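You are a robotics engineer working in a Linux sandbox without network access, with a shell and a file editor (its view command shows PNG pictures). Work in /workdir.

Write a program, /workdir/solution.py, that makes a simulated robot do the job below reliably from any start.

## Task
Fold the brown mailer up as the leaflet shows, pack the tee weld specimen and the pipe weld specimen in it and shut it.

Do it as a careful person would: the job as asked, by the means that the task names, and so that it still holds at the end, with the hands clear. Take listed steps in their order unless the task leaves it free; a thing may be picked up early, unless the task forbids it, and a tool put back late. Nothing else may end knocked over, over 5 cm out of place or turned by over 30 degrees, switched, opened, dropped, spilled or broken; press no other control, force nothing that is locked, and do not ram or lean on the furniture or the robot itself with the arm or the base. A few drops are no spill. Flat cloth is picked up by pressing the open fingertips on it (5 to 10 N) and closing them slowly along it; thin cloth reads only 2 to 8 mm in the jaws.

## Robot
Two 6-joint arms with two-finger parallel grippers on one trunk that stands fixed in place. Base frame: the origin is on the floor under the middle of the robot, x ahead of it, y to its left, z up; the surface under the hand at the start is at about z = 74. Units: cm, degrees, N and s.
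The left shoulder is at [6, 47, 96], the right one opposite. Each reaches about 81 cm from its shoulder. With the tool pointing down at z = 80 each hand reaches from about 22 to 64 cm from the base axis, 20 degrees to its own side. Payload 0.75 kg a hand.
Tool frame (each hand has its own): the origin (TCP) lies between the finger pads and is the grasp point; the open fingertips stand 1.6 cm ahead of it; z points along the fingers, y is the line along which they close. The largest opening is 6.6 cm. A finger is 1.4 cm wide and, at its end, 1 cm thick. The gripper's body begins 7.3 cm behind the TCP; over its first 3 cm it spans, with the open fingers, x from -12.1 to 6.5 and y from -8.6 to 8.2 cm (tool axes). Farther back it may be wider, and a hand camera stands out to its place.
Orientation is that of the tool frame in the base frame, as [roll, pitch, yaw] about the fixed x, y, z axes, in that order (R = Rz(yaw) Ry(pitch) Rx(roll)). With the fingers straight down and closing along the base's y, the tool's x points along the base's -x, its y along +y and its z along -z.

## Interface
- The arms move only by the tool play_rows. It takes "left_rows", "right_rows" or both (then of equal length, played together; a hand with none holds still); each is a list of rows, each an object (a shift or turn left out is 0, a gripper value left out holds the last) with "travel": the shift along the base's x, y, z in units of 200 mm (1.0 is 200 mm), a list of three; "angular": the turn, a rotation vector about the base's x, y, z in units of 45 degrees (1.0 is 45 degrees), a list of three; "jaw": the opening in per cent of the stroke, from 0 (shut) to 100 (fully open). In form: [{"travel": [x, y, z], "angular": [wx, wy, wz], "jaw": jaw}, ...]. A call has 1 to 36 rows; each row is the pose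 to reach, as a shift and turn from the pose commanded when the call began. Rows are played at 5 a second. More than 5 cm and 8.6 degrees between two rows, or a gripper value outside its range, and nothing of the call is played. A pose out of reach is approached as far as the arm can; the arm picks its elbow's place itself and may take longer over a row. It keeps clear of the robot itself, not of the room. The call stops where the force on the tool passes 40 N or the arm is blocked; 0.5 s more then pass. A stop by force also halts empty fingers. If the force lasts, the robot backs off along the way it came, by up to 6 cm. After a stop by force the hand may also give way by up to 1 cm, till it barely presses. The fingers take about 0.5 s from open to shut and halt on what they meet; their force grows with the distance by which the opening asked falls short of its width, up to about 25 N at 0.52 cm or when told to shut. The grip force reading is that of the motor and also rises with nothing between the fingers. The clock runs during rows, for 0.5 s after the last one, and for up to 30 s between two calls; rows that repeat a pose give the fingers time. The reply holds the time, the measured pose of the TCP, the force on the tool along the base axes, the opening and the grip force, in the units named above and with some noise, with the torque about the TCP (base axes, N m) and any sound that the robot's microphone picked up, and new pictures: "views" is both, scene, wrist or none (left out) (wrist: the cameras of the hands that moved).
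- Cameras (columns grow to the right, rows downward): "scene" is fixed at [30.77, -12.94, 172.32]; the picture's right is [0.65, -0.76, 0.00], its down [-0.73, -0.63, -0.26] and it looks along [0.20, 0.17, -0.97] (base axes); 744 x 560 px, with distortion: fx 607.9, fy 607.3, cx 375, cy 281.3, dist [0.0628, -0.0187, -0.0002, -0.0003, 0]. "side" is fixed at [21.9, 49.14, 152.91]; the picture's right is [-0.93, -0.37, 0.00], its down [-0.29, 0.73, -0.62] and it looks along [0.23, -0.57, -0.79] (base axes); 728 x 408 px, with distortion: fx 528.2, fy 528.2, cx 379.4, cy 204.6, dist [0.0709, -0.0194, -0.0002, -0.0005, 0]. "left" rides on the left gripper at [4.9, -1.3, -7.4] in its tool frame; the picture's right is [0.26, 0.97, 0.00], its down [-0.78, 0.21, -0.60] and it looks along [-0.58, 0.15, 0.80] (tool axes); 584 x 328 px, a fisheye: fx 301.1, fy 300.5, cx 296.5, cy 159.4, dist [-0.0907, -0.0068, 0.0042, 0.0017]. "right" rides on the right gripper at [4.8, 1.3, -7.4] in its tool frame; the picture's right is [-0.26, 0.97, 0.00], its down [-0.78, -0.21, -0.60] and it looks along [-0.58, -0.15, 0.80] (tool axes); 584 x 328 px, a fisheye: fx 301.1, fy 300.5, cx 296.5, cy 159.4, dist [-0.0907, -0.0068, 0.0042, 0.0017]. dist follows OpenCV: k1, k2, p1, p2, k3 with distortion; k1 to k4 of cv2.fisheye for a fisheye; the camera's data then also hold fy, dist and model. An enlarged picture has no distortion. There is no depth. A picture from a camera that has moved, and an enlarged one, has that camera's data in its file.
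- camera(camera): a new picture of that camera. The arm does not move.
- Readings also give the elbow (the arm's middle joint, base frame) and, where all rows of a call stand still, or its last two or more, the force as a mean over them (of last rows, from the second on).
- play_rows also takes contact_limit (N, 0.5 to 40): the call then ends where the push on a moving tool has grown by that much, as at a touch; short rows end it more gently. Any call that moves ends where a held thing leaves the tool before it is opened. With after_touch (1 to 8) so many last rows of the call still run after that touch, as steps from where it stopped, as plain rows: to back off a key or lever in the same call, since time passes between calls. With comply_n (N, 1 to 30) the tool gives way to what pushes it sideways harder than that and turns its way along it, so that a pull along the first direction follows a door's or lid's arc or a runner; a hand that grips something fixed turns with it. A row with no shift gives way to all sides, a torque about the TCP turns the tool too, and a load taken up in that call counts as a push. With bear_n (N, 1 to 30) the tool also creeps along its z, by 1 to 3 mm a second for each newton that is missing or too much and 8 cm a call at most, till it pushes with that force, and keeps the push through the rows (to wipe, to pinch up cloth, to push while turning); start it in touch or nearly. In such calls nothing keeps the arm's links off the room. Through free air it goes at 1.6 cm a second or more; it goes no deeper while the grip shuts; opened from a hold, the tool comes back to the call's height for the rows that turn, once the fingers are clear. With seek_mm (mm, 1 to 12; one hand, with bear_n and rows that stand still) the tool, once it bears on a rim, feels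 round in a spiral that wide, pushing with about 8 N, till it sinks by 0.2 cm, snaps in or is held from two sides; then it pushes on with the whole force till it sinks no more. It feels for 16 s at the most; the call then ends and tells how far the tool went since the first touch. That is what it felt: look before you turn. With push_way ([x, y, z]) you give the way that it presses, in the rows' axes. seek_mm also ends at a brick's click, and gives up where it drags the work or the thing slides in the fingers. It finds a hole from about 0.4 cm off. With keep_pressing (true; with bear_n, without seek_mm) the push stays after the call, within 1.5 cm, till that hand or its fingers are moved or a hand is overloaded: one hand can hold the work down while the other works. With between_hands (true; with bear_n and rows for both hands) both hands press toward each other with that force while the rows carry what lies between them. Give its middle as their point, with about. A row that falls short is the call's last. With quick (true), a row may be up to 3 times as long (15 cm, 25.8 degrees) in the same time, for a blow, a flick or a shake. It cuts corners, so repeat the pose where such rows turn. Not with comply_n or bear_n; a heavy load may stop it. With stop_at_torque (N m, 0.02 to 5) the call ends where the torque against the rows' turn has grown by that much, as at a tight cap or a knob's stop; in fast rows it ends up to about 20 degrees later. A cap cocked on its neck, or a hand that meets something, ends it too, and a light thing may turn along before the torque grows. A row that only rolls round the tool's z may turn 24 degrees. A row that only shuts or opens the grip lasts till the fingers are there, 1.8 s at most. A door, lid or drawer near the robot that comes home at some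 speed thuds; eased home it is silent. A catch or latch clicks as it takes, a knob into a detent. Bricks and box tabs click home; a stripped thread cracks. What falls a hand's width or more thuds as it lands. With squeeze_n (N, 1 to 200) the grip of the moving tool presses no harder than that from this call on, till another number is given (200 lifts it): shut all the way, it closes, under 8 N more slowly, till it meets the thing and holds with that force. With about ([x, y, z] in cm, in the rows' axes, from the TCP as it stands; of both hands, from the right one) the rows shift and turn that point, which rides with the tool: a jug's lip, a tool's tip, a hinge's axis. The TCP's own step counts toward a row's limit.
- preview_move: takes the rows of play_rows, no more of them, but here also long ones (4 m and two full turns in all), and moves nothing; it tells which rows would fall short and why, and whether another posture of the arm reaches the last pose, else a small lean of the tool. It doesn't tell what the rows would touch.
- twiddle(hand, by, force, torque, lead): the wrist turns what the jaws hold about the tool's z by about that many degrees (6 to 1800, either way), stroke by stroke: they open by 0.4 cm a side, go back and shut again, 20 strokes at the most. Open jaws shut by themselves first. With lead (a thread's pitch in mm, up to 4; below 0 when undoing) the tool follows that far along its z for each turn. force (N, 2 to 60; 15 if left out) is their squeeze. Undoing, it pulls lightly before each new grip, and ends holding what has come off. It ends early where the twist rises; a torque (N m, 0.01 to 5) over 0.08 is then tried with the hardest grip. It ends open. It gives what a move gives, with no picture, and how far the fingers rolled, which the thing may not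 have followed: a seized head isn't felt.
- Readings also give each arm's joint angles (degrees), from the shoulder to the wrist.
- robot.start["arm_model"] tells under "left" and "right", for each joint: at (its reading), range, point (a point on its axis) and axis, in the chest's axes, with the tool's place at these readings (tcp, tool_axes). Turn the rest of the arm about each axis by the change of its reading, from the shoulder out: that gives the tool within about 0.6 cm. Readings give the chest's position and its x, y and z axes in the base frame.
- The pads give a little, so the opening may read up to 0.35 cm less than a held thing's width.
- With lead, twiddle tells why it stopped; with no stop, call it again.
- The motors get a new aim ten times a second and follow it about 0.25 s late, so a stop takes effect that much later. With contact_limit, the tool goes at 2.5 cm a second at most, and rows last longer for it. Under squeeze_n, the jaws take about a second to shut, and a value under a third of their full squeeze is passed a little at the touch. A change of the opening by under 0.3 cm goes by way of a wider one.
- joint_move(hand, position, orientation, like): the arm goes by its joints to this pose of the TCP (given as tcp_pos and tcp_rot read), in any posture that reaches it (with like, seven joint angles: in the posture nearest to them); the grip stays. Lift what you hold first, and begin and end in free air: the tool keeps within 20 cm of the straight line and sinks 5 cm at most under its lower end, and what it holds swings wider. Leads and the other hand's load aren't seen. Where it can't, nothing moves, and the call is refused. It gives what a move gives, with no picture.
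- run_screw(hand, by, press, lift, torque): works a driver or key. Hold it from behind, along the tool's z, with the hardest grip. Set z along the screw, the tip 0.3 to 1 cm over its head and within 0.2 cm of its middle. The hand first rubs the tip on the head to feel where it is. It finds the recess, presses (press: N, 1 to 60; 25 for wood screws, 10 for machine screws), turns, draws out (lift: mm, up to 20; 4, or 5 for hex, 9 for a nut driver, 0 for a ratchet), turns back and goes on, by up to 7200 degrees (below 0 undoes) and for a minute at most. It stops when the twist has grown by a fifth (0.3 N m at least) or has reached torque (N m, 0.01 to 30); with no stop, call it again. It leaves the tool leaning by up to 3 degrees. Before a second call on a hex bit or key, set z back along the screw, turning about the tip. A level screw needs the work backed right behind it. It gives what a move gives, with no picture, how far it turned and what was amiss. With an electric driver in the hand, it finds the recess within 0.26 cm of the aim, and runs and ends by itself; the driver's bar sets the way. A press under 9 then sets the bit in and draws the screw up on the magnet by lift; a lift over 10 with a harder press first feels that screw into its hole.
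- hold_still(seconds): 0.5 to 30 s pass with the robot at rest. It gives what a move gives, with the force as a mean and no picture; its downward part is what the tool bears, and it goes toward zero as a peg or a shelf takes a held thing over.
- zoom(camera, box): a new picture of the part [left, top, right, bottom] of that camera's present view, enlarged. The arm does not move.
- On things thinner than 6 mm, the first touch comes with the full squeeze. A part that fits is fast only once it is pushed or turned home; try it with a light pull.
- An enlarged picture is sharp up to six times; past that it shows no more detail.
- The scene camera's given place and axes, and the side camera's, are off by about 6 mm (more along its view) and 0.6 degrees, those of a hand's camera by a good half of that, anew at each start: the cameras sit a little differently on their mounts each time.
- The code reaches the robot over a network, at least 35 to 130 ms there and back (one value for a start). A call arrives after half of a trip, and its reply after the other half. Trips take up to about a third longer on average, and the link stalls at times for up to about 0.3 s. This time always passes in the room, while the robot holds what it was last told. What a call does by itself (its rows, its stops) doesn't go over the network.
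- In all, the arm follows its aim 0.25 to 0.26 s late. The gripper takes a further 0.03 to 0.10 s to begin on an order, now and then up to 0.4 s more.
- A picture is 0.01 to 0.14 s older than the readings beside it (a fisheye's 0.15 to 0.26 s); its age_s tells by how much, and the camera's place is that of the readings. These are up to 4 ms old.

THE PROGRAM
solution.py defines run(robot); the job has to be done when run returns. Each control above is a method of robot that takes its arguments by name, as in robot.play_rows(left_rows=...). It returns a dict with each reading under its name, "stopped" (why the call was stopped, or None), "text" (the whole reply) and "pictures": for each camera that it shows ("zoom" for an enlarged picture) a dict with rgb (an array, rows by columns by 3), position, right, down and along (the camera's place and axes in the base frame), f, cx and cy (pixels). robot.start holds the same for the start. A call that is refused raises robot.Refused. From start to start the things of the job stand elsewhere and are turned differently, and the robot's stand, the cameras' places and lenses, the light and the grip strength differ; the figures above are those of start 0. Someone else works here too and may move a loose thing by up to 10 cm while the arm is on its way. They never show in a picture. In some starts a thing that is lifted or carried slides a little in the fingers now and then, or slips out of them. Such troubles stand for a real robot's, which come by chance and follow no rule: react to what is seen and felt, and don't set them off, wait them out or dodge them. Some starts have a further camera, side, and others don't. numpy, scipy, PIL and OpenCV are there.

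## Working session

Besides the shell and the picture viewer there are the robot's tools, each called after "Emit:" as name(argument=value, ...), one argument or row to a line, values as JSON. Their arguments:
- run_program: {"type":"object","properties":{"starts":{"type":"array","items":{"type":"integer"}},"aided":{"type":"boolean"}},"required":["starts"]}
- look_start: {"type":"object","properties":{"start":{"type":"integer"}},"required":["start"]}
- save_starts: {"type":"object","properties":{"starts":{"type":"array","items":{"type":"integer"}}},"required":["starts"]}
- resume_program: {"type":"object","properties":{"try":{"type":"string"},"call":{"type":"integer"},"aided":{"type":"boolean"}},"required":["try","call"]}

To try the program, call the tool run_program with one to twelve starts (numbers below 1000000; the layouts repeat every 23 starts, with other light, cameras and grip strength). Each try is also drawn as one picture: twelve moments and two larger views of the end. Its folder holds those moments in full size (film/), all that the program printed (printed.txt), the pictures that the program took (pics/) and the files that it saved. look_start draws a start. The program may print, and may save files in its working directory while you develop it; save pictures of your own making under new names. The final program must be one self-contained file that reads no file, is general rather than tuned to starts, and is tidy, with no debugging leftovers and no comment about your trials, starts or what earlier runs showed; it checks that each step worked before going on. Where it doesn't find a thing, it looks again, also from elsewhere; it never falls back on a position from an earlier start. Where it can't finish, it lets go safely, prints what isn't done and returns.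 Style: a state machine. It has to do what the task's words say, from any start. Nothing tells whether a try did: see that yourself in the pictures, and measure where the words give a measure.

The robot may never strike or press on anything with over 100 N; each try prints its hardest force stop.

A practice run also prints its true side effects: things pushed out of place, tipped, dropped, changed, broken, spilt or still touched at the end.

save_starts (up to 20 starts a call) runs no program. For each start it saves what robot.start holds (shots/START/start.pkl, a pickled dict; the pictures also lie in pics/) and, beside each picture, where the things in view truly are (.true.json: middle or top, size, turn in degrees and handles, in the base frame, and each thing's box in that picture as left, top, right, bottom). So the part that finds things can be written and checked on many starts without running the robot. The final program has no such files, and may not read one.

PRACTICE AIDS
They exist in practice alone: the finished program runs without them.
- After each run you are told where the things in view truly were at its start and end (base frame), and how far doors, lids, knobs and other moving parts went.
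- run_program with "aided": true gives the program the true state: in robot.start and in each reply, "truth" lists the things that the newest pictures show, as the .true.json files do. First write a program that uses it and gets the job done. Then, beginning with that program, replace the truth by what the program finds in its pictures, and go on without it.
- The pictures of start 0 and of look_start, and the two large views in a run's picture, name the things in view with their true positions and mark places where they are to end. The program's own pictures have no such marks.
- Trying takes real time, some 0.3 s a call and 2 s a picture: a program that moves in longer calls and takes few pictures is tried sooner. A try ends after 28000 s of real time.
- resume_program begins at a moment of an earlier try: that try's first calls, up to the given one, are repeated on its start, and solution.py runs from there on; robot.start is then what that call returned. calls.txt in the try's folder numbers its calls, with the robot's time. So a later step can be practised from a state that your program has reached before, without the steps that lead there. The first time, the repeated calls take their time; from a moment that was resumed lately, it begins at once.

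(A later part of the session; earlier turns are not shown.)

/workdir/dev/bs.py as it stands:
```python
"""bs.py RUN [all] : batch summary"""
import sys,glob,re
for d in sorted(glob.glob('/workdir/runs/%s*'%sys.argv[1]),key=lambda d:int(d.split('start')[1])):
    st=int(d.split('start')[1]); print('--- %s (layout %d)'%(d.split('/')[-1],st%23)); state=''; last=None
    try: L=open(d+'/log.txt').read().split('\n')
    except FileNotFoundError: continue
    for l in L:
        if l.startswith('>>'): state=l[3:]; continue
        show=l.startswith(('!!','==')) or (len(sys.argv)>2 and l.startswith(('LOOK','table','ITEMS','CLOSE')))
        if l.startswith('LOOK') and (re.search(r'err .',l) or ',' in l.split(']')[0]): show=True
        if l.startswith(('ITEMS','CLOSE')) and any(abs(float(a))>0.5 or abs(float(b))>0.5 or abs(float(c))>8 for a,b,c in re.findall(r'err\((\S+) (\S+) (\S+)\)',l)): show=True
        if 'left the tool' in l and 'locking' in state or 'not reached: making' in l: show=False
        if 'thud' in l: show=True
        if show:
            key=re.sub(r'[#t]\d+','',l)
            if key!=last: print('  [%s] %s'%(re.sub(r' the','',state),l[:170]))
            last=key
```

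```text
truly, parts that move: brown mailer left inner wall turns from 90 (shut) to 0 (open) degrees: -0 at the start, -0 to 5.4 on the way, 1.1 at the end; brown mailer left wall top turns from 90 (shut) to 0 (open) degrees: -0 at the start, -0.5 to 6.1 on the way, 1 at the end; brown mailer left outer wall turns from 90 (shut) to 0 (open) degrees: -0 at the start, -0.1 to 84.8 on the way, 36.8 at the end; brown mailer left front ear turns from 90 (shut) to 0 (open) degrees: -0 at the start, -13.8 to 147 on the way, 86.5 at the end; brown mailer left back ear turns from 90 (shut) to 0 (open) degrees: 0 at the start, -5.1 to 141.7 on the way, 83.1 at the end; brown mailer front wall turns from 90 (shut) to 0 (open) degrees: 0 at the start, 0 to 143 on the way, 85.3 at the end; brown mailer right back ear turns from 90 (shut) to 0 (open) degrees: 0 at the start, -5.1 to 141.6 on the way, 83.2 at the end; brown mailer right lid wing turns from 90 (shut) to 0 (open) degrees: 0 at the start, -15.5 to 86.7 on the way, 4.4 at the end

start 36: the program ran to its end; ended at 581 s after 310 calls; force stops 0; side effects: none; picture: runs/057_start36/film.png
truly, at the start (base frame, cm): brown mailer middle [28.5, -14.4, 74.1], turned -96.0 degrees; tee weld specimen middle [36.3, -38.5, 74.8], turned -56.0 degrees; brown mailer inside top [28.9, -14.4, 74.3], turned -96.0 degrees; pipe weld specimen middle [54.8, 16.4, 74.8], turned 127.0 degrees; brown mailer left inner wall middle [30.4, 4.3, 74.1], turned to -0.0 degrees (shut 90.0, open 0.0); brown mailer left wall top middle [30.1, 1.1, 74.1], turned to -0.0 degrees (shut 90.0, open 0.0); brown mailer left outer wall middle [29.7, -2.2, 74.1], turned to -0.0 degrees (shut 90.0, open 0.0); brown mailer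 left back ear middle [37.6, -4.0, 74.1], turned to 0.0 degrees (shut 90.0, open 0.0); brown mailer left lid wing middle [45.5, -5.7, 74.1], turned to 0.0 degrees (shut 90.0, open 0.0); brown mailer left front ear middle [21.7, -2.4, 74.1], turned to -0.0 degrees (shut 90.0, open 0.0); brown mailer back wall middle [36.6, -15.2, 74.1], turned to -0.0 degrees (shut 90.0, open 0.0); brown mailer lid middle [44.5, -16.0, 74.1], turned to -0.0 degrees (shut 90.0, open 0.0); brown mailer front wall middle [20.5, -13.6, 74.1], turned to 0.0 degrees (shut 90.0, open 0.0); brown mailer right inner wall middle [26.7, -33.1, 74.1], turned to -0.0 degrees (shut 90.0, open 0.0); brown mailer right back ear middle [35.3, -26.4, 74.1], turned to 0.0 degrees (shut 90.0, open 0.0); brown mailer right wall top middle [27.0, -29.9, 74.1], turned to -0.0 degrees (shut 90.0, open 0.0)
truly, at the end (base frame, cm): brown mailer middle [42.4, 0.9, 74.2], turned -76.0 degrees; tee weld specimen middle [36.3, -38.5, 74.8], turned -56.0 degrees; brown mailer inside top [42.8, 1.0, 74.3], turned -76.0 degrees; pipe weld specimen middle [50.7, 21.6, 74.8], turned 126.0 degrees; brown mailer right front ear middle [39.8, -11.3, 76.9], turned to -0.8 degrees (shut 90.0, open 0.0); brown mailer left inner wall middle [37.9, 19.1, 74.1], turned to 0.1 degrees (shut 90.0, open 0.0); brown mailer left lid wing middle [53.2, 14.2, 80.9], turned to 0.8 degrees (shut 90.0, open 0.0); brown mailer left front ear middle [34.4, 10.5, 76.9], turned to -0.8 degrees (shut 90.0, open 0.0); brown mailer left wall top middle [38.6, 16.0, 74.2], turned to -0.1 degrees (shut 90.0, open 0.0); brown mailer left back ear middle [46.8, 13.6, 75.9], turned to 0.9 degrees (shut 90.0, open 0.0); brown mailer right inner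 wall middle [46.9, -17.3, 74.2], turned to -0.0 degrees (shut 90.0, open 0.0); brown mailer left outer wall middle [39.4, 12.9, 74.2], turned to 0.0 degrees (shut 90.0, open 0.0); brown mailer right wall top middle [46.1, -14.2, 74.2], turned to 0.8 degrees (shut 90.0, open 0.0); brown mailer right outer wall middle [45.3, -11.0, 74.2], turned to 0.0 degrees (shut 90.0, open 0.0); brown mailer front wall middle [37.1, -0.4, 77.1], turned to 84.1 degrees (shut 90.0, open 0.0); brown mailer right back ear middle [52.2, -8.2, 75.9], turned to 0.2 degrees (shut 90.0, open 0.0)
truly, parts that move: brown mailer left inner wall turns from 90 (shut) to 0 (open) degrees: -0 at the start, -0 to 0.6 on the way, 0.1 at the end; brown mailer left wall top turns from 90 (shut) to 0 (open) degrees: -0 at the start, -0.5 to 0.4 on the way, -0.1 at the end; brown mailer left outer wall turns from 90 (shut) to 0 (open) degrees: -0 at the start, -0.1 to 0.9 on the way, 0 at the end; brown mailer left back ear turns from 90 (shut) to 0 (open) degrees: 0 at the start, 0 to 1 on the way, 0.9 at the end; brown mailer left lid wing turns from 90 (shut) to 0 (open) degrees: 0 at the start, 0 to 0.9 on the way, 0.8 at the end; brown mailer left front ear turns from 90 (shut) to 0 (open) degrees: -0 at the start, -11 to 0.6 on the way, -0.8 at the end; brown mailer back wall turns from 90 (shut) to 0 (open) degrees: -0 at the start, -0 to 80.9 on the way, 38.3 at the end; brown mailer lid turns from 90 (shut) to 0 (open) degrees: -0 at the start, -1.4 to 7.7 on the way, -0 at the end

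start 31: the program ran to its end; ended at 1196 s after 552 calls; force stops 0; side effects: none; picture: runs/057_start31/film.png
truly, at the start (base frame, cm): brown mailer middle [38.0, -0.8, 74.1], turned -160.0 degrees; tee weld specimen middle [40.0, -31.9, 74.8], turned 20.0 degrees; brown mailer inside top [38.1, -1.2, 74.3], turned -160.0 degrees; pipe weld specimen middle [69.5, 18.9, 74.8], turned 9.0 degrees; short square tube offcut middle [62.2, 87.7, 106.1], turned 135.0 degrees; medium square tube offcut middle [60.1, 95.5, 107.1], turned 127.0 degrees; brown mailer right back ear middle [30.1, -12.1, 74.1], turned to 0.0 degrees (shut 90.0, open 0.0); brown mailer right lid wing middle [33.6, -19.4, 74.1], turned to 0.0 degrees (shut 90.0, open 0.0); brown mailer back wall middle [40.7, -8.5, 74.1], turned to -0.0 degrees (shut 90.0, open 0.0); brown mailer lid middle [43.4, -15.9, 74.1], turned to -0.0 degrees (shut 90.0, open 0.0); brown mailer right outer wall middle [26.4, -5.0, 74.1], turned to -0.0 degrees (shut 90.0, open 0.0); brown mailer right wall top middle [23.3, -6.1, 74.1], turned to -0.0 degrees (shut 90.0, open 0.0); brown mailer right inner wall middle [20.3, -7.1, 74.1], turned to -0.0 degrees (shut 90.0, open 0.0); brown mailer tuck flap middle [45.9, -23.1, 74.1], turned to -0.0 degrees (shut 90.0, open 0.0); brown mailer right front ear middle [24.7, 2.9, 74.1], turned to -0.0 degrees (shut 90.0, open 0.0); brown mailer left lid wing middle [53.1, -12.5, 74.1], turned to 0.0 degrees (shut 90.0, open 0.0)
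truly, at the end (base frame, cm): brown mailer middle [37.2, -5.5, 74.1], turned -90.0 degrees; tee weld specimen middle [36.8, -8.5, 75.1], turned -91.0 degrees; brown mailer inside top [37.6, -5.5, 74.3], turned -90.0 degrees; pipe weld specimen middle [36.7, -1.9, 75.1], turned -3.0 degrees; brown mailer right lid wing middle [43.8, -15.8, 85.0], turned to 4.8 degrees (shut 90.0, open 0.0); brown mailer left lid wing middle [43.8, 4.9, 85.0], turned to 0.9 degrees (shut 90.0, open 0.0); brown mailer right wall top middle [37.2, -14.5, 80.1], turned to 81.8 degrees (shut 90.0, open 0.0); brown mailer left wall top middle [37.2, 3.6, 80.1], turned to 81.0 degrees (shut 90.0, open 0.0); brown mailer tuck flap middle [45.1, -5.4, 92.4], turned to -0.8 degrees (shut 90.0, open 0.0); brown mailer right front ear middle [34.2, -14.5, 77.1], turned to 89.4 degrees (shut 90.0, open 0.0); brown mailer right outer wall middle [37.2, -14.8, 77.1], turned to 89.5 degrees (shut 90.0, open 0.0); brown mailer right inner wall middle [37.2, -14.1, 77.3], turned to 97.5 degrees (shut 90.0, open 0.0); brown mailer left front ear middle [34.1, 3.5, 77.1], turned to 89.4 degrees (shut 90.0, open 0.0); brown mailer left outer wall middle [37.1, 3.9, 77.1], turned to 89.5 degrees (shut 90.0, open 0.0); brown mailer right back ear middle [40.5, -14.5, 77.2], turned to 89.5 degrees (shut 90.0, open 0.0); brown mailer left inner wall middle [37.2, 3.2, 77.3], turned to 98.2 degrees (shut 90.0, open 0.0)
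truly, parts that move: brown mailer right back ear turns from 90 (shut) to 0 (open) degrees: 0 at the start, -20.8 to 147.6 on the way, 89.5 at the end; brown mailer right lid wing turns from 90 (shut) to 0 (open) degrees: 0 at the start, -16.9 to 77.8 on the way, 4.8 at the end; brown mailer back wall turns from 90 (shut) to 0 (open) degrees: -0 at the start, -0 to 145.4 on the way, 82.4 at the end; brown mailer lid turns from 90 (shut) to 0 (open) degrees: -0 at the start, -5.1 to 8.4 on the way, -1.4 at the end; brown mailer right outer wall turns from 90 (shut) to 0 (open) degrees: -0 at the start, -0.1 to 90.3 on the way, 89.5 at the end; brown mailer right wall top turns from 90 (shut) to 0 (open) degrees: -0 at the start, -0 to 98.4 on the way, 81.8 at the end; brown mailer right inner wall turns from 90 (shut) to 0 (open) degrees: -0 at the start, -0 to 108 on the way, 97.5 at the end; brown mailer tuck flap turns from 90 (shut) to 0 (open) degrees: -0 at the start, -0.8 to 0.3 on the way, -0.8 at the end

start 46: the program ran to its end; ended at 550 s after 286 calls; force stops 0; side effects: none; picture: runs/057_start46/film.png
truly, at the start (base frame, cm): brown mailer middle [35.8, 0.3, 74.1], turned -89.0 degrees; tee weld specimen middle [47.6, -25.2, 74.8], turned -33.0 degrees; brown mailer inside top [36.2, 0.3, 74.3], turned -89.0 degrees; pipe weld specimen middle [61.1, 22.3, 74.8], turned 99.0 degrees; brown mailer right inner wall middle [36.2, -18.5, 74.1], turned to 0.0 degrees (shut 90.0, open 0.0); brown mailer right wall top middle [36.1, -15.3, 74.1], turned to -0.0 degrees (shut 90.0, open 0.0); brown mailer right outer wall middle [36.1, -12.0, 74.1], turned to -0.0 degrees (shut 90.0, open 0.0); brown mailer right front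 ear middle [28.1, -11.1, 74.1], turned to -0.0 degrees (shut 90.0, open 0.0); brown mailer right back ear middle [44.0, -10.8, 74.1], turned to 0.0 degrees (shut 90.0, open 0.0); brown mailer right lid wing middle [52.1, -9.8, 74.1], turned to 0.0 degrees (shut 90.0, open 0.0); brown mailer front wall middle [27.8, 0.1, 74.1], turned to -0.0 degrees (shut 90.0, open 0.0); brown mailer back wall middle [44.0, 0.4, 74.1], turned to -0.0 degrees (shut 90.0, open 0.0); brown mailer lid middle [51.9, 0.6, 74.1], turned to -0.0 degrees (shut 90.0, open 0.0); brown mailer tuck flap middle [59.5, 0.7, 74.1], turned to -0.0 degrees (shut 90.0, open 0.0)
truly, at the end (base frame, cm): brown mailer middle [36.8, -0.3, 74.1], turned -93.0 degrees; tee weld specimen middle [47.6, -25.2, 74.8], turned -33.0 degrees; brown mailer inside top [37.2, -0.4, 74.3], turned -93.0 degrees; pipe weld specimen middle [53.7, 26.8, 74.8], turned 99.0 degrees; brown mailer right lid wing middle [43.6, -11.0, 84.8], turned to 5.2 degrees (shut 90.0, open 0.0); brown mailer left lid wing middle [44.8, 9.6, 84.8], turned to 0.2 degrees (shut 90.0, open 0.0); brown mailer left front ear middle [31.9, 11.1, 76.9], turned to -0.7 degrees (shut 90.0, open 0.0); brown mailer right inner wall middle [35.9, -19.1, 74.2], turned to -0.0 degrees (shut 90.0, open 0.0); brown mailer left inner wall middle [37.7, 18.4, 74.2], turned to 0.4 degrees (shut 90.0, open 0.0); brown mailer right front ear middle [33.2, -9.3, 77.1], turned to 87.9 degrees (shut 90.0, open 0.0); brown mailer tuck flap middle [45.9, -0.8, 92.2], turned to 0.0 degrees (shut 90.0, open 0.0); brown mailer right wall top middle [36.0, -15.9, 74.2], turned to 0.4 degrees (shut 90.0, open 0.0); brown mailer left wall top middle [37.6, 15.2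, 74.2], turned to -0.4 degrees (shut 90.0, open 0.0); brown mailer right back ear middle [39.9, -9.7, 77.4], turned to 85.9 degrees (shut 90.0, open 0.0); brown mailer right outer wall middle [36.2, -12.6, 74.2], turned to 0.0 degrees (shut 90.0, open 0.0); brown mailer left back ear middle [43.1, 10.6, 76.9], turned to -0.9 degrees (shut 90.0, open 0.0)
truly, parts that move: brown mailer right inner wall turns from 90 (shut) to 0 (open) degrees: 0 at the start, 0 to 0 on the way, -0 at the end; brown mailer right wall top turns from 90 (shut) to 0 (open) degrees: -0 at the start, -0 to 0.5 on the way, 0.4 at the end; brown mailer right outer wall turns from 90 (shut) to 0 (open) degrees: -0 at the start, -0.1 to 0.9 on the way, 0 at the end; brown mailer right front ear turns from 90 (shut) to 0 (open) degrees: -0 at the start, -13.1 to 148.9 on the way, 87.9 at the end; brown mailer right back ear turns from 90 (shut) to 0 (open) degrees: 0 at the start, -5.3 to 145.8 on the way, 85.9 at the end; brown mailer right lid wing turns from 90 (shut) to 0 (open) degrees: 0 at the start, -17 to 84.4 on the way, 5.2 at the end; brown mailer front wall turns from 90 (shut) to 0 (open) degrees: -0 at the start, -0 to 142.7 on the way, 84.9 at the end; brown mailer back wall turns from 90 (shut) to 0 (open) degrees: -0 at the start, -0 to 138.3 on the way, 77.2 at the end

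start 50: the program ran to its end; ended at 595 s after 316 calls; force stops 0; side effects: none; picture: runs/057_start50/film.png
truly, at the start (base frame, cm): brown mailer middle [33.4, -2.2, 74.1], turned -75.0 degrees; tee weld specimen middle [51.6, -22.1, 74.8], turned 96.0 degrees; brown mailer inside top [33.7, -2.1, 74.3], turned -75.0 degrees; pipe weld specimen middle [53.9, 25.4, 74.8], turned 24.0 degrees; brown mailer left outer wall middle [30.2, 9.7, 74.1], turned to -0.0 degrees (shut 90.0, open 0.0); brown mailer left back ear middle [38.2, 10.7, 74.1], turned to 0.0 degrees (shut 90.0, open 0.0); brown mailer left wall top middle [29.4, 12.9, 74.1], turned to -0.0 degrees (shut 90.0, open 0.0); brown mailer left inner wall middle [28.6, 16.0, 74.1], turned to -0.0 degrees (shut 90.0, open 0.0); brown mailer left front ear middle [22.8, 6.7, 74.1], turned to -0.0 degrees (shut 90.0, open 0.0); brown mailer left lid wing middle [46.3, 11.9, 74.1], turned to 0.0 degrees (shut 90.0, open 0.0); brown mailer back wall middle [41.2, -0.1, 74.1], turned to -0.0 degrees (shut 90.0, open 0.0); brown mailer front wall middle [25.5, -4.2, 74.1], turned to 0.0 degrees (shut 90.0, open 0.0); brown mailer lid middle [48.9, 1.9, 74.1], turned to -0.0 degrees (shut 90.0, open 0.0); brown mailer right front ear middle [28.5, -15.0, 74.1], turned to -0.0 degrees (shut 90.0, open 0.0); brown mailer right outer wall middle [36.5, -14.1, 74.1], turned to -0.0 degrees (shut 90.0, open 0.0); brown mailer right wall top middle [37.3, -17.2, 74.1], turned to -0.0 degrees (shut 90.0, open 0.0)
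truly, at the end (base frame, cm): brown mailer middle [42.3, 1.5, 74.2], turned -75.0 degrees; tee weld specimen middle [51.6, -22.1, 74.8], turned 96.0 degrees; brown mailer inside top [42.7, 1.6, 74.3], turned -75.0 degrees; pipe weld specimen middle [53.9, 25.4, 74.8], turned 24.0 degrees; brown mailer right front ear middle [39.9, -10.7, 76.9], turned to -0.8 degrees (shut 90.0, open 0.0); brown mailer left inner wall middle [37.4, 19.7, 74.1], turned to 0.2 degrees (shut 90.0, open 0.0); brown mailer left lid wing middle [52.9, 15.1, 80.9], turned to 0.5 degrees (shut 90.0, open 0.0); brown mailer left front ear middle [34.1, 11.0, 76.9], turned to -0.8 degrees (shut 90.0, open 0.0); brown mailer left wall top middle [38.2, 16.6, 74.2], turned to -0.2 degrees (shut 90.0, open 0.0); brown mailer left back ear middle [46.4, 14.3, 75.9], turned to 0.5 degrees (shut 90.0, open 0.0); brown mailer left outer wall middle [39.1, 13.4, 74.2], turned to -0.0 degrees (shut 90.0, open 0.0); brown mailer right inner wall middle [47.2, -16.6, 74.2], turned to -0.0 degrees (shut 90.0, open 0.0); brown mailer right wall top middle [46.4, -13.5, 74.2], turned to 0.6 degrees (shut 90.0, open 0.0); brown mailer right outer wall middle [45.5, -10.3, 74.2], turned to 0.0 degrees (shut 90.0, open 0.0); brown mailer front wall middle [37.0, 0.1, 77.1], turned to 83.8 degrees (shut 90.0, open 0.0); brown mailer right back ear middle [52.3, -7.4, 75.9], turned to 0.0 degrees (shut 90.0, open 0.0)
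truly, parts that move: brown mailer left outer wall turns from 90 (shut) to 0 (open) degrees: -0 at the start, -0.1 to 0.5 on the way, -0 at the end; brown mailer left back ear turns from 90 (shut) to 0 (open) degrees: 0 at the start, 0 to 0.6 on the way, 0.5 at the end; brown mailer left wall top turns from 90 (shut) to 0 (open) degrees: -0 at the start, -0.5 to 0.6 on the way, -0.2 at the end; brown mailer left inner wall turns from 90 (shut) to 0 (open) degrees: -0 at the start, -0 to 0.5 on the way, 0.2 at the end; brown mailer left front ear turns from 90 (shut) to 0 (open) degrees: -0 at the start, -10 to 0.3 on the way, -0.8 at the end; brown mailer left lid wing turns from 90 (shut) to 0 (open) degrees: 0 at the start, 0 to 0.5 on the way, 0.5 at the end; brown mailer back wall turns from 90 (shut) to 0 (open) degrees: -0 at the start, -0 to 80.2 on the way, 37.9 at the end; brown mailer front wall turns from 90 (shut) to 0 (open) degrees: 0 at the start, 0 to 141.3 on the way, 83.8 at the end

start 52: the program ran to its end; ended at 870 s after 421 calls; force stops 2, the hardest at 40 N; side effects: none; picture: runs/057_start52/film.png
truly, at the start (base frame, cm): brown mailer middle [35.2, -5.2, 74.1], turned -116.0 degrees; tee weld specimen middle [37.4, -36.9, 74.8], turned 137.0 degrees; brown mailer inside top [35.6, -5.4, 74.3], turned -116.0 degrees; pipe weld specimen middle [59.8, 18.2, 74.8], turned 57.0 degrees; brown mailer right lid wing middle [45.0, -21.6, 74.1], turned to 0.0 degrees (shut 90.0, open 0.0); brown mailer right back ear middle [37.3, -18.8, 74.1], turned to 0.0 degrees (shut 90.0, open 0.0); brown mailer right inner wall middle [26.8, -22.0, 74.1], turned to 0.0 degrees (shut 90.0, open 0.0); brown mailer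 right wall top middle [28.3, -19.1, 74.1], turned to -0.0 degrees (shut 90.0, open 0.0); brown mailer right outer wall middle [29.7, -16.2, 74.1], turned to -0.0 degrees (shut 90.0, open 0.0); brown mailer lid middle [49.6, -12.3, 74.1], turned to -0.0 degrees (shut 90.0, open 0.0); brown mailer tuck flap middle [56.4, -15.7, 74.1], turned to -0.0 degrees (shut 90.0, open 0.0); brown mailer back wall middle [42.5, -8.8, 74.1], turned to -0.0 degrees (shut 90.0, open 0.0); monitor power key middle [49.3, -69.4, 102.2], slid to -0.0 (shut 0.0, open 0.2); brown mailer right front ear middle [23.1, -11.7, 74.1], turned to -0.0 degrees (shut 90.0, open 0.0); brown mailer left lid wing middle [54.2, -3.1, 74.1], turned to 0.0 degrees (shut 90.0, open 0.0); brown mailer left back ear middle [47.3, 1.3, 74.1], turned to 0.0 degrees (shut 90.0, open 0.0)
truly, at the end (base frame, cm): brown mailer middle [38.8, 2.9, 74.1], turned -95.0 degrees; tee weld specimen middle [37.4, -36.9, 74.8], turned 137.0 degrees; brown mailer inside top [39.2, 2.9, 74.3], turned -95.0 degrees; pipe weld specimen middle [51.7, 23.4, 74.8], turned 58.0 degrees; brown mailer right lid wing middle [44.7, -7.9, 84.9], turned to 5.6 degrees (shut 90.0, open 0.0); brown mailer left inner wall middle [40.2, 19.7, 80.0], turned to 1.1 degrees (shut 90.0, open 0.0); brown mailer right wall top middle [37.7, -10.0, 79.2], turned to 32.3 degrees (shut 90.0, open 0.0); brown mailer right inner wall middle [37.9, -7.5, 80.7], turned to 70.8 degrees (shut 90.0, open 0.0); brown mailer left lid wing middle [46.6, 12.7, 84.9], turned to 0.9 degrees (shut 90.0, open 0.0); brown mailer left wall top middle [40.0, 17.2, 77.9], turned to 1.1 degrees (shut 90.0, open 0.0); brown mailer tuck flap middle [47.1, 2.2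, 92.4], turned to 0.0 degrees (shut 90.0, open 0.0); brown mailer right outer wall middle [37.9, -8.2, 76.5], turned to 52.0 degrees (shut 90.0, open 0.0); brown mailer right front ear middle [34.9, -5.9, 77.1], turned to 86.1 degrees (shut 90.0, open 0.0); brown mailer right back ear middle [41.5, -6.5, 77.3], turned to 86.1 degrees (shut 90.0, open 0.0); brown mailer left front ear middle [36.4, 12.1, 77.1], turned to 90.4 degrees (shut 90.0, open 0.0); brown mailer left outer wall middle [39.8, 14.6, 75.9], turned to 37.2 degrees (shut 90.0, open 0.0)
truly, parts that move: brown mailer right lid wing turns from 90 (shut) to 0 (open) degrees: 0 at the start, -16.1 to 84.6 on the way, 5.6 at the end; brown mailer right back ear turns from 90 (shut) to 0 (open) degrees: 0 at the start, -6.7 to 145.7 on the way, 86.1 at the end; brown mailer right inner wall turns from 90 (shut) to 0 (open) degrees: 0 at the start, 0 to 120 on the way, 70.8 at the end; brown mailer right wall top turns from 90 (shut) to 0 (open) degrees: -0 at the start, -0 to 73.9 on the way, 32.3 at the end; brown mailer right outer wall turns from 90 (shut) to 0 (open) degrees: -0 at the start, -0.1 to 91.3 on the way, 52 at the end; brown mailer lid turns from 90 (shut) to 0 (open) degrees: -0 at the start, -0.1 to 9 on the way, 0.3 at the end; brown mailer tuck flap turns from 90 (shut) to 0 (open) degrees: -0 at the start, -0 to 0.1 on the way, 0 at the end; brown mailer back wall turns from 90 (shut) to 0 (open) degrees: -0 at the start, -0 to 139.3 on the way, 80.1 at the end

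start 53: the program ran to its end; ended at 623 s after 315 calls; force stops 0; side effects: none; picture: runs/057_start53/film.png
truly, at the start (base frame, cm): brown mailer middle [37.6, -12.5, 74.1], turned -103.0 degrees; tee weld specimen middle [52.3, -32.7, 74.8], turned -21.0 degrees; brown mailer inside top [38.0, -12.6, 74.3], turned -103.0 degrees; pipe weld specimen middle [52.1, 21.7, 74.8], turned -51.0 degrees; brown mailer left front ear middle [32.4, 0.2, 74.1], turned to -0.0 degrees (shut 90.0, open 0.0); brown mailer left wall top middle [41.1, 2.7, 74.1], turned to -0.0 degrees (shut 90.0, open 0.0); brown mailer left outer wall middle [40.4, -0.5, 74.1], turned to -0.0 degrees (shut 90.0, open 0.0); brown mailer left inner wall middle [41.8, 5.8, 74.1], turned to -0.0 degrees (shut 90.0, open 0.0); brown mailer left back ear middle [47.9, -3.3, 74.1], turned to 0.0 degrees (shut 90.0, open 0.0); brown mailer front wall middle [29.8, -10.7, 74.1], turned to 0.0 degrees (shut 90.0, open 0.0); brown mailer right back ear middle [42.9, -25.2, 74.1], turned to 0.0 degrees (shut 90.0, open 0.0); brown mailer right outer wall middle [34.9, -24.5, 74.1], turned to -0.0 degrees (shut 90.0, open 0.0); brown mailer right wall top middle [34.1, -27.7, 74.1], turned to -0.0 degrees (shut 90.0, open 0.0); brown mailer right inner wall middle [33.4, -30.8, 74.1], turned to -0.0 degrees (shut 90.0, open 0.0); brown mailer back wall middle [45.5, -14.3, 74.1], turned to -0.0 degrees (shut 90.0, open 0.0); brown mailer right lid wing middle [51.0, -26.2, 74.1], turned to 0.0 degrees (shut 90.0, open 0.0)
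truly, at the end (base frame, cm): brown mailer middle [36.3, 0.0, 74.1], turned -93.0 degrees; tee weld specimen middle [56.5, -36.8, 74.8], turned -18.0 degrees; brown mailer inside top [36.7, 0.0, 74.3], turned -93.0 degrees; pipe weld specimen middle [52.1, 21.7, 74.8], turned -51.0 degrees; brown mailer right lid wing middle [43.1, -10.7, 84.8], turned to 3.1 degrees (shut 90.0, open 0.0); brown mailer left lid wing middle [44.2, 10.0, 84.8], turned to 1.0 degrees (shut 90.0, open 0.0); brown mailer left front ear middle [31.4, 11.5, 76.9], turned to -0.8 degrees (shut 90.0, open 0.0); brown mailer right inner wall middle [35.4, -18.7, 74.2], turned to -0.0 degrees (shut 90.0, open 0.0); brown mailer left inner wall middle [37.2, 18.8, 74.2], turned to 0.5 degrees (shut 90.0, open 0.0); brown mailer tuck flap middle [45.3, -0.4, 92.2], turned to 0.1 degrees (shut 90.0, open 0.0); brown mailer right wall top middle [35.5, -15.5, 74.2], turned to 0.5 degrees (shut 90.0, open 0.0); brown mailer right front ear middle [32.7, -8.7, 77.2], turned to 92.8 degrees (shut 90.0, open 0.0); brown mailer left wall top middle [37.0, 15.6, 74.2], turned to -0.5 degrees (shut 90.0, open 0.0); brown mailer right back ear middle [39.4, -9.4, 77.4], turned to 82.4 degrees (shut 90.0, open 0.0); brown mailer left back ear middle [42.6, 11.0, 76.9], turned to -1.1 degrees (shut 90.0, open 0.0); brown mailer right outer wall middle [35.7, -12.3, 74.2], turned to 0.0 degrees (shut 90.0, open 0.0)
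truly, parts that move: brown mailer left front ear turns from 90 (shut) to 0 (open) degrees: -0 at the start, -12.4 to 0.9 on the way, -0.8 at the end; brown mailer left wall top turns from 90 (shut) to 0 (open) degrees: -0 at the start, -0.7 to 0.6 on the way, -0.5 at the end; brown mailer left outer wall turns from 90 (shut) to 0 (open) degrees: -0 at the start, -0.1 to 1.4 on the way, 0.1 at the end; brown mailer left inner wall turns from 90 (shut) to 0 (open) degrees: -0 at the start, -0 to 0.7 on the way, 0.5 at the end; brown mailer left back ear turns from 90 (shut) to 0 (open) degrees: 0 at the start, -1.1 to 1.3 on the way, -1.1 at the end; brown mailer front wall turns from 90 (shut) to 0 (open) degrees: 0 at the start, 0 to 142.4 on the way, 84.7 at the end; brown mailer right back ear turns from 90 (shut) to 0 (open) degrees: 0 at the start, -1.1 to 140 on the way, 82.4 at the end; brown mailer right outer wall turns from 90 (shut) to 0 (open) degrees: -0 at the start, -0.1 to 0.7 on the way, 0 at the end

start 57: the program ran to its end; ended at 921 s after 438 calls; force stops 0; side effects: none; picture: runs/057_start57/film.png
truly, at the start (base frame, cm): brown mailer middle [35.3, -15.4, 74.1], turned -72.0 degrees; tee weld specimen middle [48.9, -28.1, 74.8], turned 68.0 degrees; brown mailer inside top [35.7, -15.3, 74.3], turned -72.0 degrees; pipe weld specimen middle [54.2, 16.6, 74.8], turned -142.0 degrees; brown mailer left inner wall middle [29.5, 2.4, 74.1], turned to -0.0 degrees (shut 90.0, open 0.0); brown mailer left wall top middle [30.5, -0.6, 74.1], turned to -0.0 degrees (shut 90.0, open 0.0); brown mailer left back ear middle [39.4, -2.2, 74.1], turned to 0.0 degrees (shut 90.0, open 0.0); brown mailer left outer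 wall middle [31.5, -3.7, 74.1], turned to -0.0 degrees (shut 90.0, open 0.0); brown mailer right inner wall middle [41.2, -33.3, 74.1], turned to -0.0 degrees (shut 90.0, open 0.0); brown mailer right wall top middle [40.2, -30.2, 74.1], turned to -0.0 degrees (shut 90.0, open 0.0); brown mailer left lid wing middle [47.4, -0.6, 74.1], turned to 0.0 degrees (shut 90.0, open 0.0); brown mailer right outer wall middle [39.2, -27.1, 74.1], turned to -0.0 degrees (shut 90.0, open 0.0); brown mailer left front ear middle [24.3, -7.2, 74.1], turned to -0.0 degrees (shut 90.0, open 0.0); brown mailer right front ear middle [31.3, -28.6, 74.1], turned to -0.0 degrees (shut 90.0, open 0.0); brown mailer right back ear middle [46.4, -23.6, 74.1], turned to 0.0 degrees (shut 90.0, open 0.0); brown mailer back wall middle [43.1, -12.9, 74.1], turned to -0.0 degrees (shut 90.0, open 0.0)
truly, at the end (base frame, cm): brown mailer middle [39.7, 0.0, 74.1], turned -89.0 degrees; tee weld specimen middle [53.2, -31.0, 74.8], turned 68.0 degrees; brown mailer inside top [40.1, 0.0, 74.3], turned -89.0 degrees; pipe weld specimen middle [50.8, 22.0, 74.8], turned -141.0 degrees; brown mailer left inner wall middle [39.3, 16.7, 80.0], turned to 1.0 degrees (shut 90.0, open 0.0); brown mailer left lid wing middle [46.1, 10.5, 85.0], turned to 0.7 degrees (shut 90.0, open 0.0); brown mailer right lid wing middle [46.4, -10.2, 85.0], turned to 3.6 degrees (shut 90.0, open 0.0); brown mailer right wall top middle [39.9, -13.0, 79.1], turned to 39.2 degrees (shut 90.0, open 0.0); brown mailer right inner wall middle [39.9, -10.3, 80.4], turned to 69.3 degrees (shut 90.0, open 0.0); brown mailer left wall top middle [39.4, 14.3, 78.0], turned to 1.0 degrees (shut 90.0, open 0.0); brown mailer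 tuck flap middle [47.4, 0.1, 92.4], turned to 0.0 degrees (shut 90.0, open 0.0); brown mailer right outer wall middle [39.9, -11.2, 76.5], turned to 51.7 degrees (shut 90.0, open 0.0); brown mailer right front ear middle [36.7, -9.1, 77.2], turned to 89.3 degrees (shut 90.0, open 0.0); brown mailer left front ear middle [36.3, 8.9, 77.2], turned to 89.3 degrees (shut 90.0, open 0.0); brown mailer left outer wall middle [39.4, 11.7, 76.0], turned to 37.6 degrees (shut 90.0, open 0.0); brown mailer right back ear middle [43.2, -9.2, 77.2], turned to 83.8 degrees (shut 90.0, open 0.0)
truly, parts that move: brown mailer left inner wall turns from 90 (shut) to 0 (open) degrees: -0 at the start, -0 to 5.6 on the way, 1 at the end; brown mailer left wall top turns from 90 (shut) to 0 (open) degrees: -0 at the start, -0.5 to 6.4 on the way, 1 at the end; brown mailer left back ear turns from 90 (shut) to 0 (open) degrees: 0 at the start, -11.4 to 145.1 on the way, 85.1 at the end; brown mailer left outer wall turns from 90 (shut) to 0 (open) degrees: -0 at the start, -0.4 to 83.5 on the way, 37.6 at the end; brown mailer right inner wall turns from 90 (shut) to 0 (open) degrees: -0 at the start, -0 to 116 on the way, 69.3 at the end; brown mailer right wall top turns from 90 (shut) to 0 (open) degrees: -0 at the start, -0 to 81.7 on the way, 39.2 at the end; brown mailer left lid wing turns from 90 (shut) to 0 (open) degrees: 0 at the start, 0 to 1.1 on the way, 0.7 at the end; brown mailer right outer wall turns from 90 (shut) to 0 (open) degrees: -0 at the start, -0.1 to 90.3 on the way, 51.7 at the end
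```

```bash
cd /workdir
python3 dev/bs.py 057 | cut -c1-175 | awk '!s[substr($0,1,70)]++' | head -90
```

```text
--- 057_start24 (layout 1)
  [squaring blank #111 t166] !! not reached: squaring the blank
  [folding front wall #223 t368] LOOK #241 q[0.49] (37.9 6.4 -88) front=99 | err front+15
  [folding back wall #241 t414] !! trouble: the right hand cannot reach [58.5  0.9 81.9] @ ['set_back', 'plan']
  [folding back wall #241 t414] LOOK #254 q[0.45, 0.48] (37.8 6.5 -88) back=39 | err front+15 fearL-10
  [folding back wall #241 t414] !! not reached: folding the back wall
  [folding back wall #254 t441] !! trouble: the right hand cannot reach [58.6  1.  81.8] @ ['set_back', 'plan']
  [folding back wall #254 t441] LOOK #272 q[0.48, 0.47, 0.42, 0.41] (37.8 6.5 -88) back=39 | err front+15 fearL-11
  [folding back wall #254 t441] !! not reached: folding the back wall
  [folding back wall #272 t489] !! trouble: the right hand cannot reach [58.6  1.  81.8] @ ['set_back', 'plan']
  [folding back wall #272 t489] LOOK #286 q[0.49] (37.9 6.5 -88) back=39 | err front+15 fearL-12
  [folding back wall #272 t489] !! not reached: folding the back wall
  [folding back wall #272 t489] == GAVE UP it did not work in 3 tries folding the back wall
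--- 057_start31 (layout 8)
  [squaring blank #105 t174] !! not reached: squaring the blank
  [raising front wall #199 t340] !! refused play_rows row 1 steps farther than a row can; nothing moved
  [raising front wall #199 t340] !! trouble: row 1 steps farther than a row can; nothing moved @ ['raise_front', 'call', '_answer']
  [raising front wall #199 t340] LOOK #213 q[0.56] (36.4 -5.3 -92) front=18 back=38 | err [-1.05  0.02  0.3 ]
  [raising front wall #199 t340] !! not reached: raising the front wall
  [raising front wall #213 t374] !! refused play_rows row 1 steps farther than a row can; nothing moved
  [raising front wall #213 t374] !! trouble: row 1 steps farther than a row can; nothing moved @ ['raise_front', 'call', '_answer']
  [raising front wall #213 t374] LOOK #227 q[0.5] (36.0 -5.2 -91) front=20 back=37 | err [-1.1  -0.07  0.34]
  [raising front wall #213 t374] !! not reached: raising the front wall
  [folding front wall #246 t456] LOOK #261 q[0.47, 0.48] (38.0 -5.7 -89) front=97 | err front+13
  [folding back wall #261 t504] LOOK #279 q[0.55] (38.0 -5.8 -89) back=84 | err back-8
  [packing tee specimen #399 t893] !! trouble: the tee specimen is not where it was @ ['pack', 'pick', 'hover', 'close_look', 'close_look']
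  [packing tee specimen #399 t893] !! not reached: packing the tee specimen
  [packing pipe specimen #447 t985] !! missed inside pipe
  [folding right wing #476 t1032] !! trouble: the left hand cannot reach [44.4 -3.1 88.1] @ ['fold_wing', 'plan']
  [folding right wing #476 t1032] !! not reached: folding the right wing
  [folding right wing #489 t1056] !! trouble: the left hand cannot reach [45.9 -3.1 88. ] @ ['fold_wing', 'plan']
  [folding right wing #489 t1056] LOOK #501 q[0.69] (41.2 -5.4 -98) wingR=4 | err lid+5
  [folding right wing #489 t1056] !! not reached: folding the right wing
  [sliding #534 t1157] == GAVE UP it did not work in 3 tries folding the right wing
--- 057_start35 (layout 12)
  [making room #75 t103] CLOSE #81 pipe(53.8 17.2 0) m0.14 err(0.6 0.0 0)
  [squaring blank #90 t132] !! not reached: squaring the blank
  [folding front wall #185 t305] !! not reached: folding the front wall
  [sliding #202 t350] !! trouble: the left hand cannot reach [35.8  2.2 88.1] @ ['slide', 'hold_wall', 'plan']
  [folding back wall #274 t482] !! trouble: the right hand cannot reach [66.1 -6.3 81.7] @ ['set_back', 'plan']
  [folding back wall #274 t482] !! not reached: folding the back wall
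  [folding back wall #286 t509] !! trouble: the right hand cannot reach [66.1 -6.2 81.7] @ ['set_back', 'plan']
  [folding back wall #286 t509] !! not reached: folding the back wall
  [folding back wall #297 t534] !! trouble: the right hand cannot reach [66.3 -6.2 81.7] @ ['set_back', 'plan']
  [folding back wall #297 t534] !! not reached: folding the back wall
  [folding back wall #297 t534] == GAVE UP it did not work in 3 tries folding the back wall
--- 057_start36 (layout 13)
  [folding front wall #179 t307] !! not reached: folding the front wall
  [sliding #195 t351] !! trouble: the left hand cannot reach [35.9  2.  88.1] @ ['slide', 'hold_wall', 'plan']
  [folding back wall #267 t483] !! trouble: the right hand cannot reach [65.9 -7.3 81.7] @ ['set_back', 'plan']
  [folding back wall #267 t483] !! not reached: folding the back wall
  [folding back wall #280 t512] !! trouble: the right hand cannot reach [66.  -7.3 81.7] @ ['set_back', 'plan']
  [folding back wall #280 t512] !! not reached: folding the back wall
  [folding back wall #294 t543] !! trouble: the right hand cannot reach [66.  -7.3 81.7] @ ['set_back', 'plan']
  [folding back wall #294 t543] !! not reached: folding the back wall
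  [folding back wall #294 t543] == GAVE UP it did not work in 3 tries folding the back wall
--- 057_start38 (layout 15)
  [squaring blank #92 t131] !! not reached: squaring the blank
  [locking right side #285 t590] LOOK #323 q[0.68] (38.7 -0.2 -92) outerR=51 innerR=55 | err topR+13 innerR-14
  [locking right side #285 t590] !! not reached: locking the right side
  [locking right side #323 t676] !! #337 stopped in row 3 (right hand): the force on the tool passed its limit at 40 N (the reading []
  [locking right side #323 t676] !! trouble: stopped in row 3 (right hand): the force on the tool passed its limit at 40 N (the readings are from @ ['lock_side', 'roll_side']
  [locking right side #323 t676] LOOK #345 q[0.65] (39.3 2.0 -94) outerR=51 innerR=49 | err back-10 topR+18 innerR-19
  [locking right side #323 t676] !! not reached: locking the right side
  [locking right side #345 t725] !! #361 stopped in row 3 (right hand): the force on the tool passed its limit at 40 N (the reading []
  [locking right side #345 t725] !! trouble: stopped in row 3 (right hand): the force on the tool passed its limit at 40 N (the readings are from @ ['lock_side', 'roll_side']
  [locking right side #345 t725] !! not reached: locking the right side
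  [locking right side #369 t778] !! #384 stopped in row 13 (right hand): the force on the tool passed its limit at 40 N (the readin []
  [locking right side #369 t778] !! trouble: stopped in row 13 (right hand): the force on the tool passed its limit at 40 N (the readings are fro @ ['lock_side', 'roll_side']
  [locking right side #369 t778] !! not reached: locking the right side
  [sliding #392 t828] == GAVE UP it did not work in 4 tries locking the right side
--- 057_start46 (layout 0)
  [raising a wing #93 t140] !! not reached: raising a wing
  [folding back wall #221 t379] LOOK #241 q[0.6] (36.7 -0.2 -93) back=79 | err back-5
  [folding left ears #263 t506] !! trouble: the right hand cannot reach [31.6  2.7 88.1] @ ['fold_ears', 'hold_wall', 'plan']
  [folding left ears #263 t506] LOOK #270 q[0.69] (36.8 -0.2 -92) fearL=10 bearL=-1 | err fearL+11
  [folding left ears #263 t506] !! not reached: folding the left ears
  [folding left ears #270 t518] !! trouble: the right hand cannot reach [31.6  2.7 88.1] @ ['fold_ears', 'hold_wall', 'plan']
  [folding left ears #270 t518] !! not reached: folding the left ears
  [folding left ears #277 t530] !! trouble: the right hand cannot reach [31.6  2.7 88.1] @ ['fold_ears', 'hold_wall', 'plan']
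  [folding left ears #277 t530] LOOK #284 q[0.69] (36.8 -0.2 -92) fearL=10 bearL=-1 | err fearL+11
  [folding left ears #277 t530] !! not reached: folding the left ears
  [folding left ears #277 t530] == GAVE UP it did not work in 3 tries folding the left ears
--- 057_start50 (layout 4)
  [raising a wing #88 t130] !! not reached: raising a wing
  [folding front wall #194 t329] !! not reached: folding the front wall
  [sliding #209 t373] !! trouble: the left hand cannot reach [36.1  2.3 88.1] @ ['slide', 'hold_wall', 'plan']
  [folding back wall #279 t504] !! trouble: the right hand cannot reach [66.3 -6.2 81.6] @ ['set_back', 'plan']
  [folding back wall #279 t504] !! not reached: folding the back wall
  [folding back wall #291 t532] !! trouble: the right hand cannot reach [66.3 -6.2 81.6] @ ['set_back', 'plan']
```

```bash
cd /workdir; show(){ awk -v a="$2" -v n="$3" 'index($0,">> " a)==1{c++} c>=1&&k<n{print;k++}' runs/057_start$1/log.txt | cut -c1-${4:-170}; }; show 35 "folding the front" 12;  show 36 "folding the front" 9; show 46 "folding the front" 10; show 46 "folding the back" 14
```

```text
>> folding the front wall #185 t305
  hold_flap #186 t313 l[-17.8 0. 12.1] e[0. 0. 0.1] g6.6 |
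  press #187 t315 l[-17.7 0.1 1.5] e[0.1 0.1 0.2] g6.6 |
  press #192 t321 l[-17.8 0.3 0.5] e[0.2 0.3 0.6] g6.6 |
  set_front #193 t324 r[3.2 -10.6 4.5] e[-0. -0.1 0.1] g0.0 |
  set_front.sweep #194 t327 r[2.7 -1.4 3.2] e[-0.5 -0.1 0.8] g0.0 F19 | box(40.5 1.9 74.1 -76 0) front=82
  set_front.sweep #196 t342 r[3.1 -8.3 4.8] e[-0.1 -0. 0.] g0.0 | front=59
  set_front.rise #197 t344 r[3.2 -8.2 14.7] e[-0. 0.1 -0.] g0.0 l[-18.1 0.1 9.9] e[-0. 0.1 0.] g6.6 |
  look.travel #198 t349 r[22.1 -4.6 19.1] e[0.1 -0. 0.1] g6.6 l[-22. -4.3 19.2] e[0. 0.2 0.2] g6.6 |
LOOK #202 q[0.57] (41.4 1.5 -77) front=59 | err
!! not reached: folding the front wall
>> sliding #202 t350
>> folding the front wall #179 t307
  hold_flap #180 t315 l[-17.8 0. 12.] e[-0. 0. 0.] g6.6 |
  press #181 t316 l[-18. 0. 1.6] e[-0.2 0. 0.3] g6.6 |
  press #185 t321 l[-17.7 0.1 0.4] e[0.4 0.1 0.5] g6.6 |
  set_front #186 t324 r[3.3 -10.4 4.6] e[0.1 -0. 0.1] g0.0 |
  set_front.sweep #187 t328 r[2.6 -1.5 3.] e[-0.6 -0.2 0.5] g0.0 | box(41.5 0.4 74.2 -79 0) front=86
  set_front.sweep #189 t343 r[3.1 -8.1 4.7] e[-0.1 0.1 -0.] g0.0 | front=61
  set_front.rise #190 t345 r[3. -8. 14.7] e[-0.2 0.2 -0.1] g0.0 l[-17.9 0.1 9.7] e[0.2 0.1 -0.2] g6.6 |
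  look.travel #191 t350 r[22. -4.3 19.] e[-0.1 0. 0.] g6.6 l[-21.8 -4.4 19.1] e[0.2 0.2 0.1] g6.6 |
>> folding the front wall #206 t336
  hold_flap #207 t344 l[-17.8 -0.2 12.] e[0. -0.2 0.] g6.6 |
  press #208 t346 l[-17.8 -0.1 1.5] e[-0. -0.1 0.2] g6.6 |
  press #211 t350 l[-17.8 0.2 0.6] e[0.2 0.2 0.7] g6.6 F22 |
  set_front #212 t353 r[3.2 -10.2 4.6] e[-0. 0.1 0.2] g0.0 |
  set_front.sweep #213 t356 r[2.7 -1.7 3.2] e[-0.5 -0.4 0.7] g0.0 F20 | box(37.9 -0.3 74.1 -89 0) fearR=-3 front=139 fearL=-3
  set_front.sweep #215 t370 r[3.1 -8.2 4.8] e[-0.1 0. 0.] g0.0 | fearR=-1 front=85 fearL=-1
  set_front.rise #216 t372 r[3.1 -8.4 14.6] e[-0.1 -0.1 -0.2] g0.0 l[-18. 0.1 9.9] e[0. 0.1 -0.] g6.6 |
  look.travel #217 t378 r[22. -4.3 18.9] e[-0. 0. -0.1] g6.6 l[-21.9 -4.3 19.1] e[0.1 0.3 0.1] g6.6 |
LOOK #221 q[0.52] (37.8 -0.0 -89) front=84 | err
>> folding the back wall #221 t379
  hold_flap #222 t387 l[-17.7 -0.1 12.] e[0.1 -0.1 -0.] g6.6 |
  press #223 t388 l[-17.6 0.1 1.3] e[0.2 0.1 -0.] g6.6 |
  press #228 t395 l[-17.9 0.3 0.7] e[0.1 0.3 0.8] g6.6 F18 |
  set_back #229 t400 r[5.8 20.5 7.2] e[-0.4 -0.3 -0.2] g0.0 |
  set_back.sweep #230 t405 r[6.4 -3.8 14.1] e[0.2 0.4 -0.1] g0.0 | box(36.9 -0.5 74.4 -93 1) lid=6
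  set_back #231 t410 r[6.2 3.4 4.5] e[0. 0.3 0.2] g0.0 | back=107 lid=1
  set_back.sweep #232 t411 r[6.1 1.6 3.] e[-0.1 0.4 0.6] g0.0 | box(36.9 -0.5 74.1 -93 0) back=135
  set_back.sweep #234 t426 r[6.1 6.2 4.4] e[-0.1 -0.1 -0.2] g0.0 | back=84
  set_back #235 t428 r[20.9 0.1 10.2] e[-0.1 0.1 0.2] g0.0 |
  set_back.rise #236 t430 l[-18.1 0.2 12.] e[-0.1 0.2 0.1] g6.6 |
  look.travel #237 t436 r[21.9 -4.8 19.] e[-0.1 0. -0.] g6.6 l[-22. -4. 19.2] e[0. 0.3 0.2] g6.6 |
LOOK #241 q[0.6] (36.7 -0.2 -93) back=79 | err back-5
>> folding the right ears #241 t437
```

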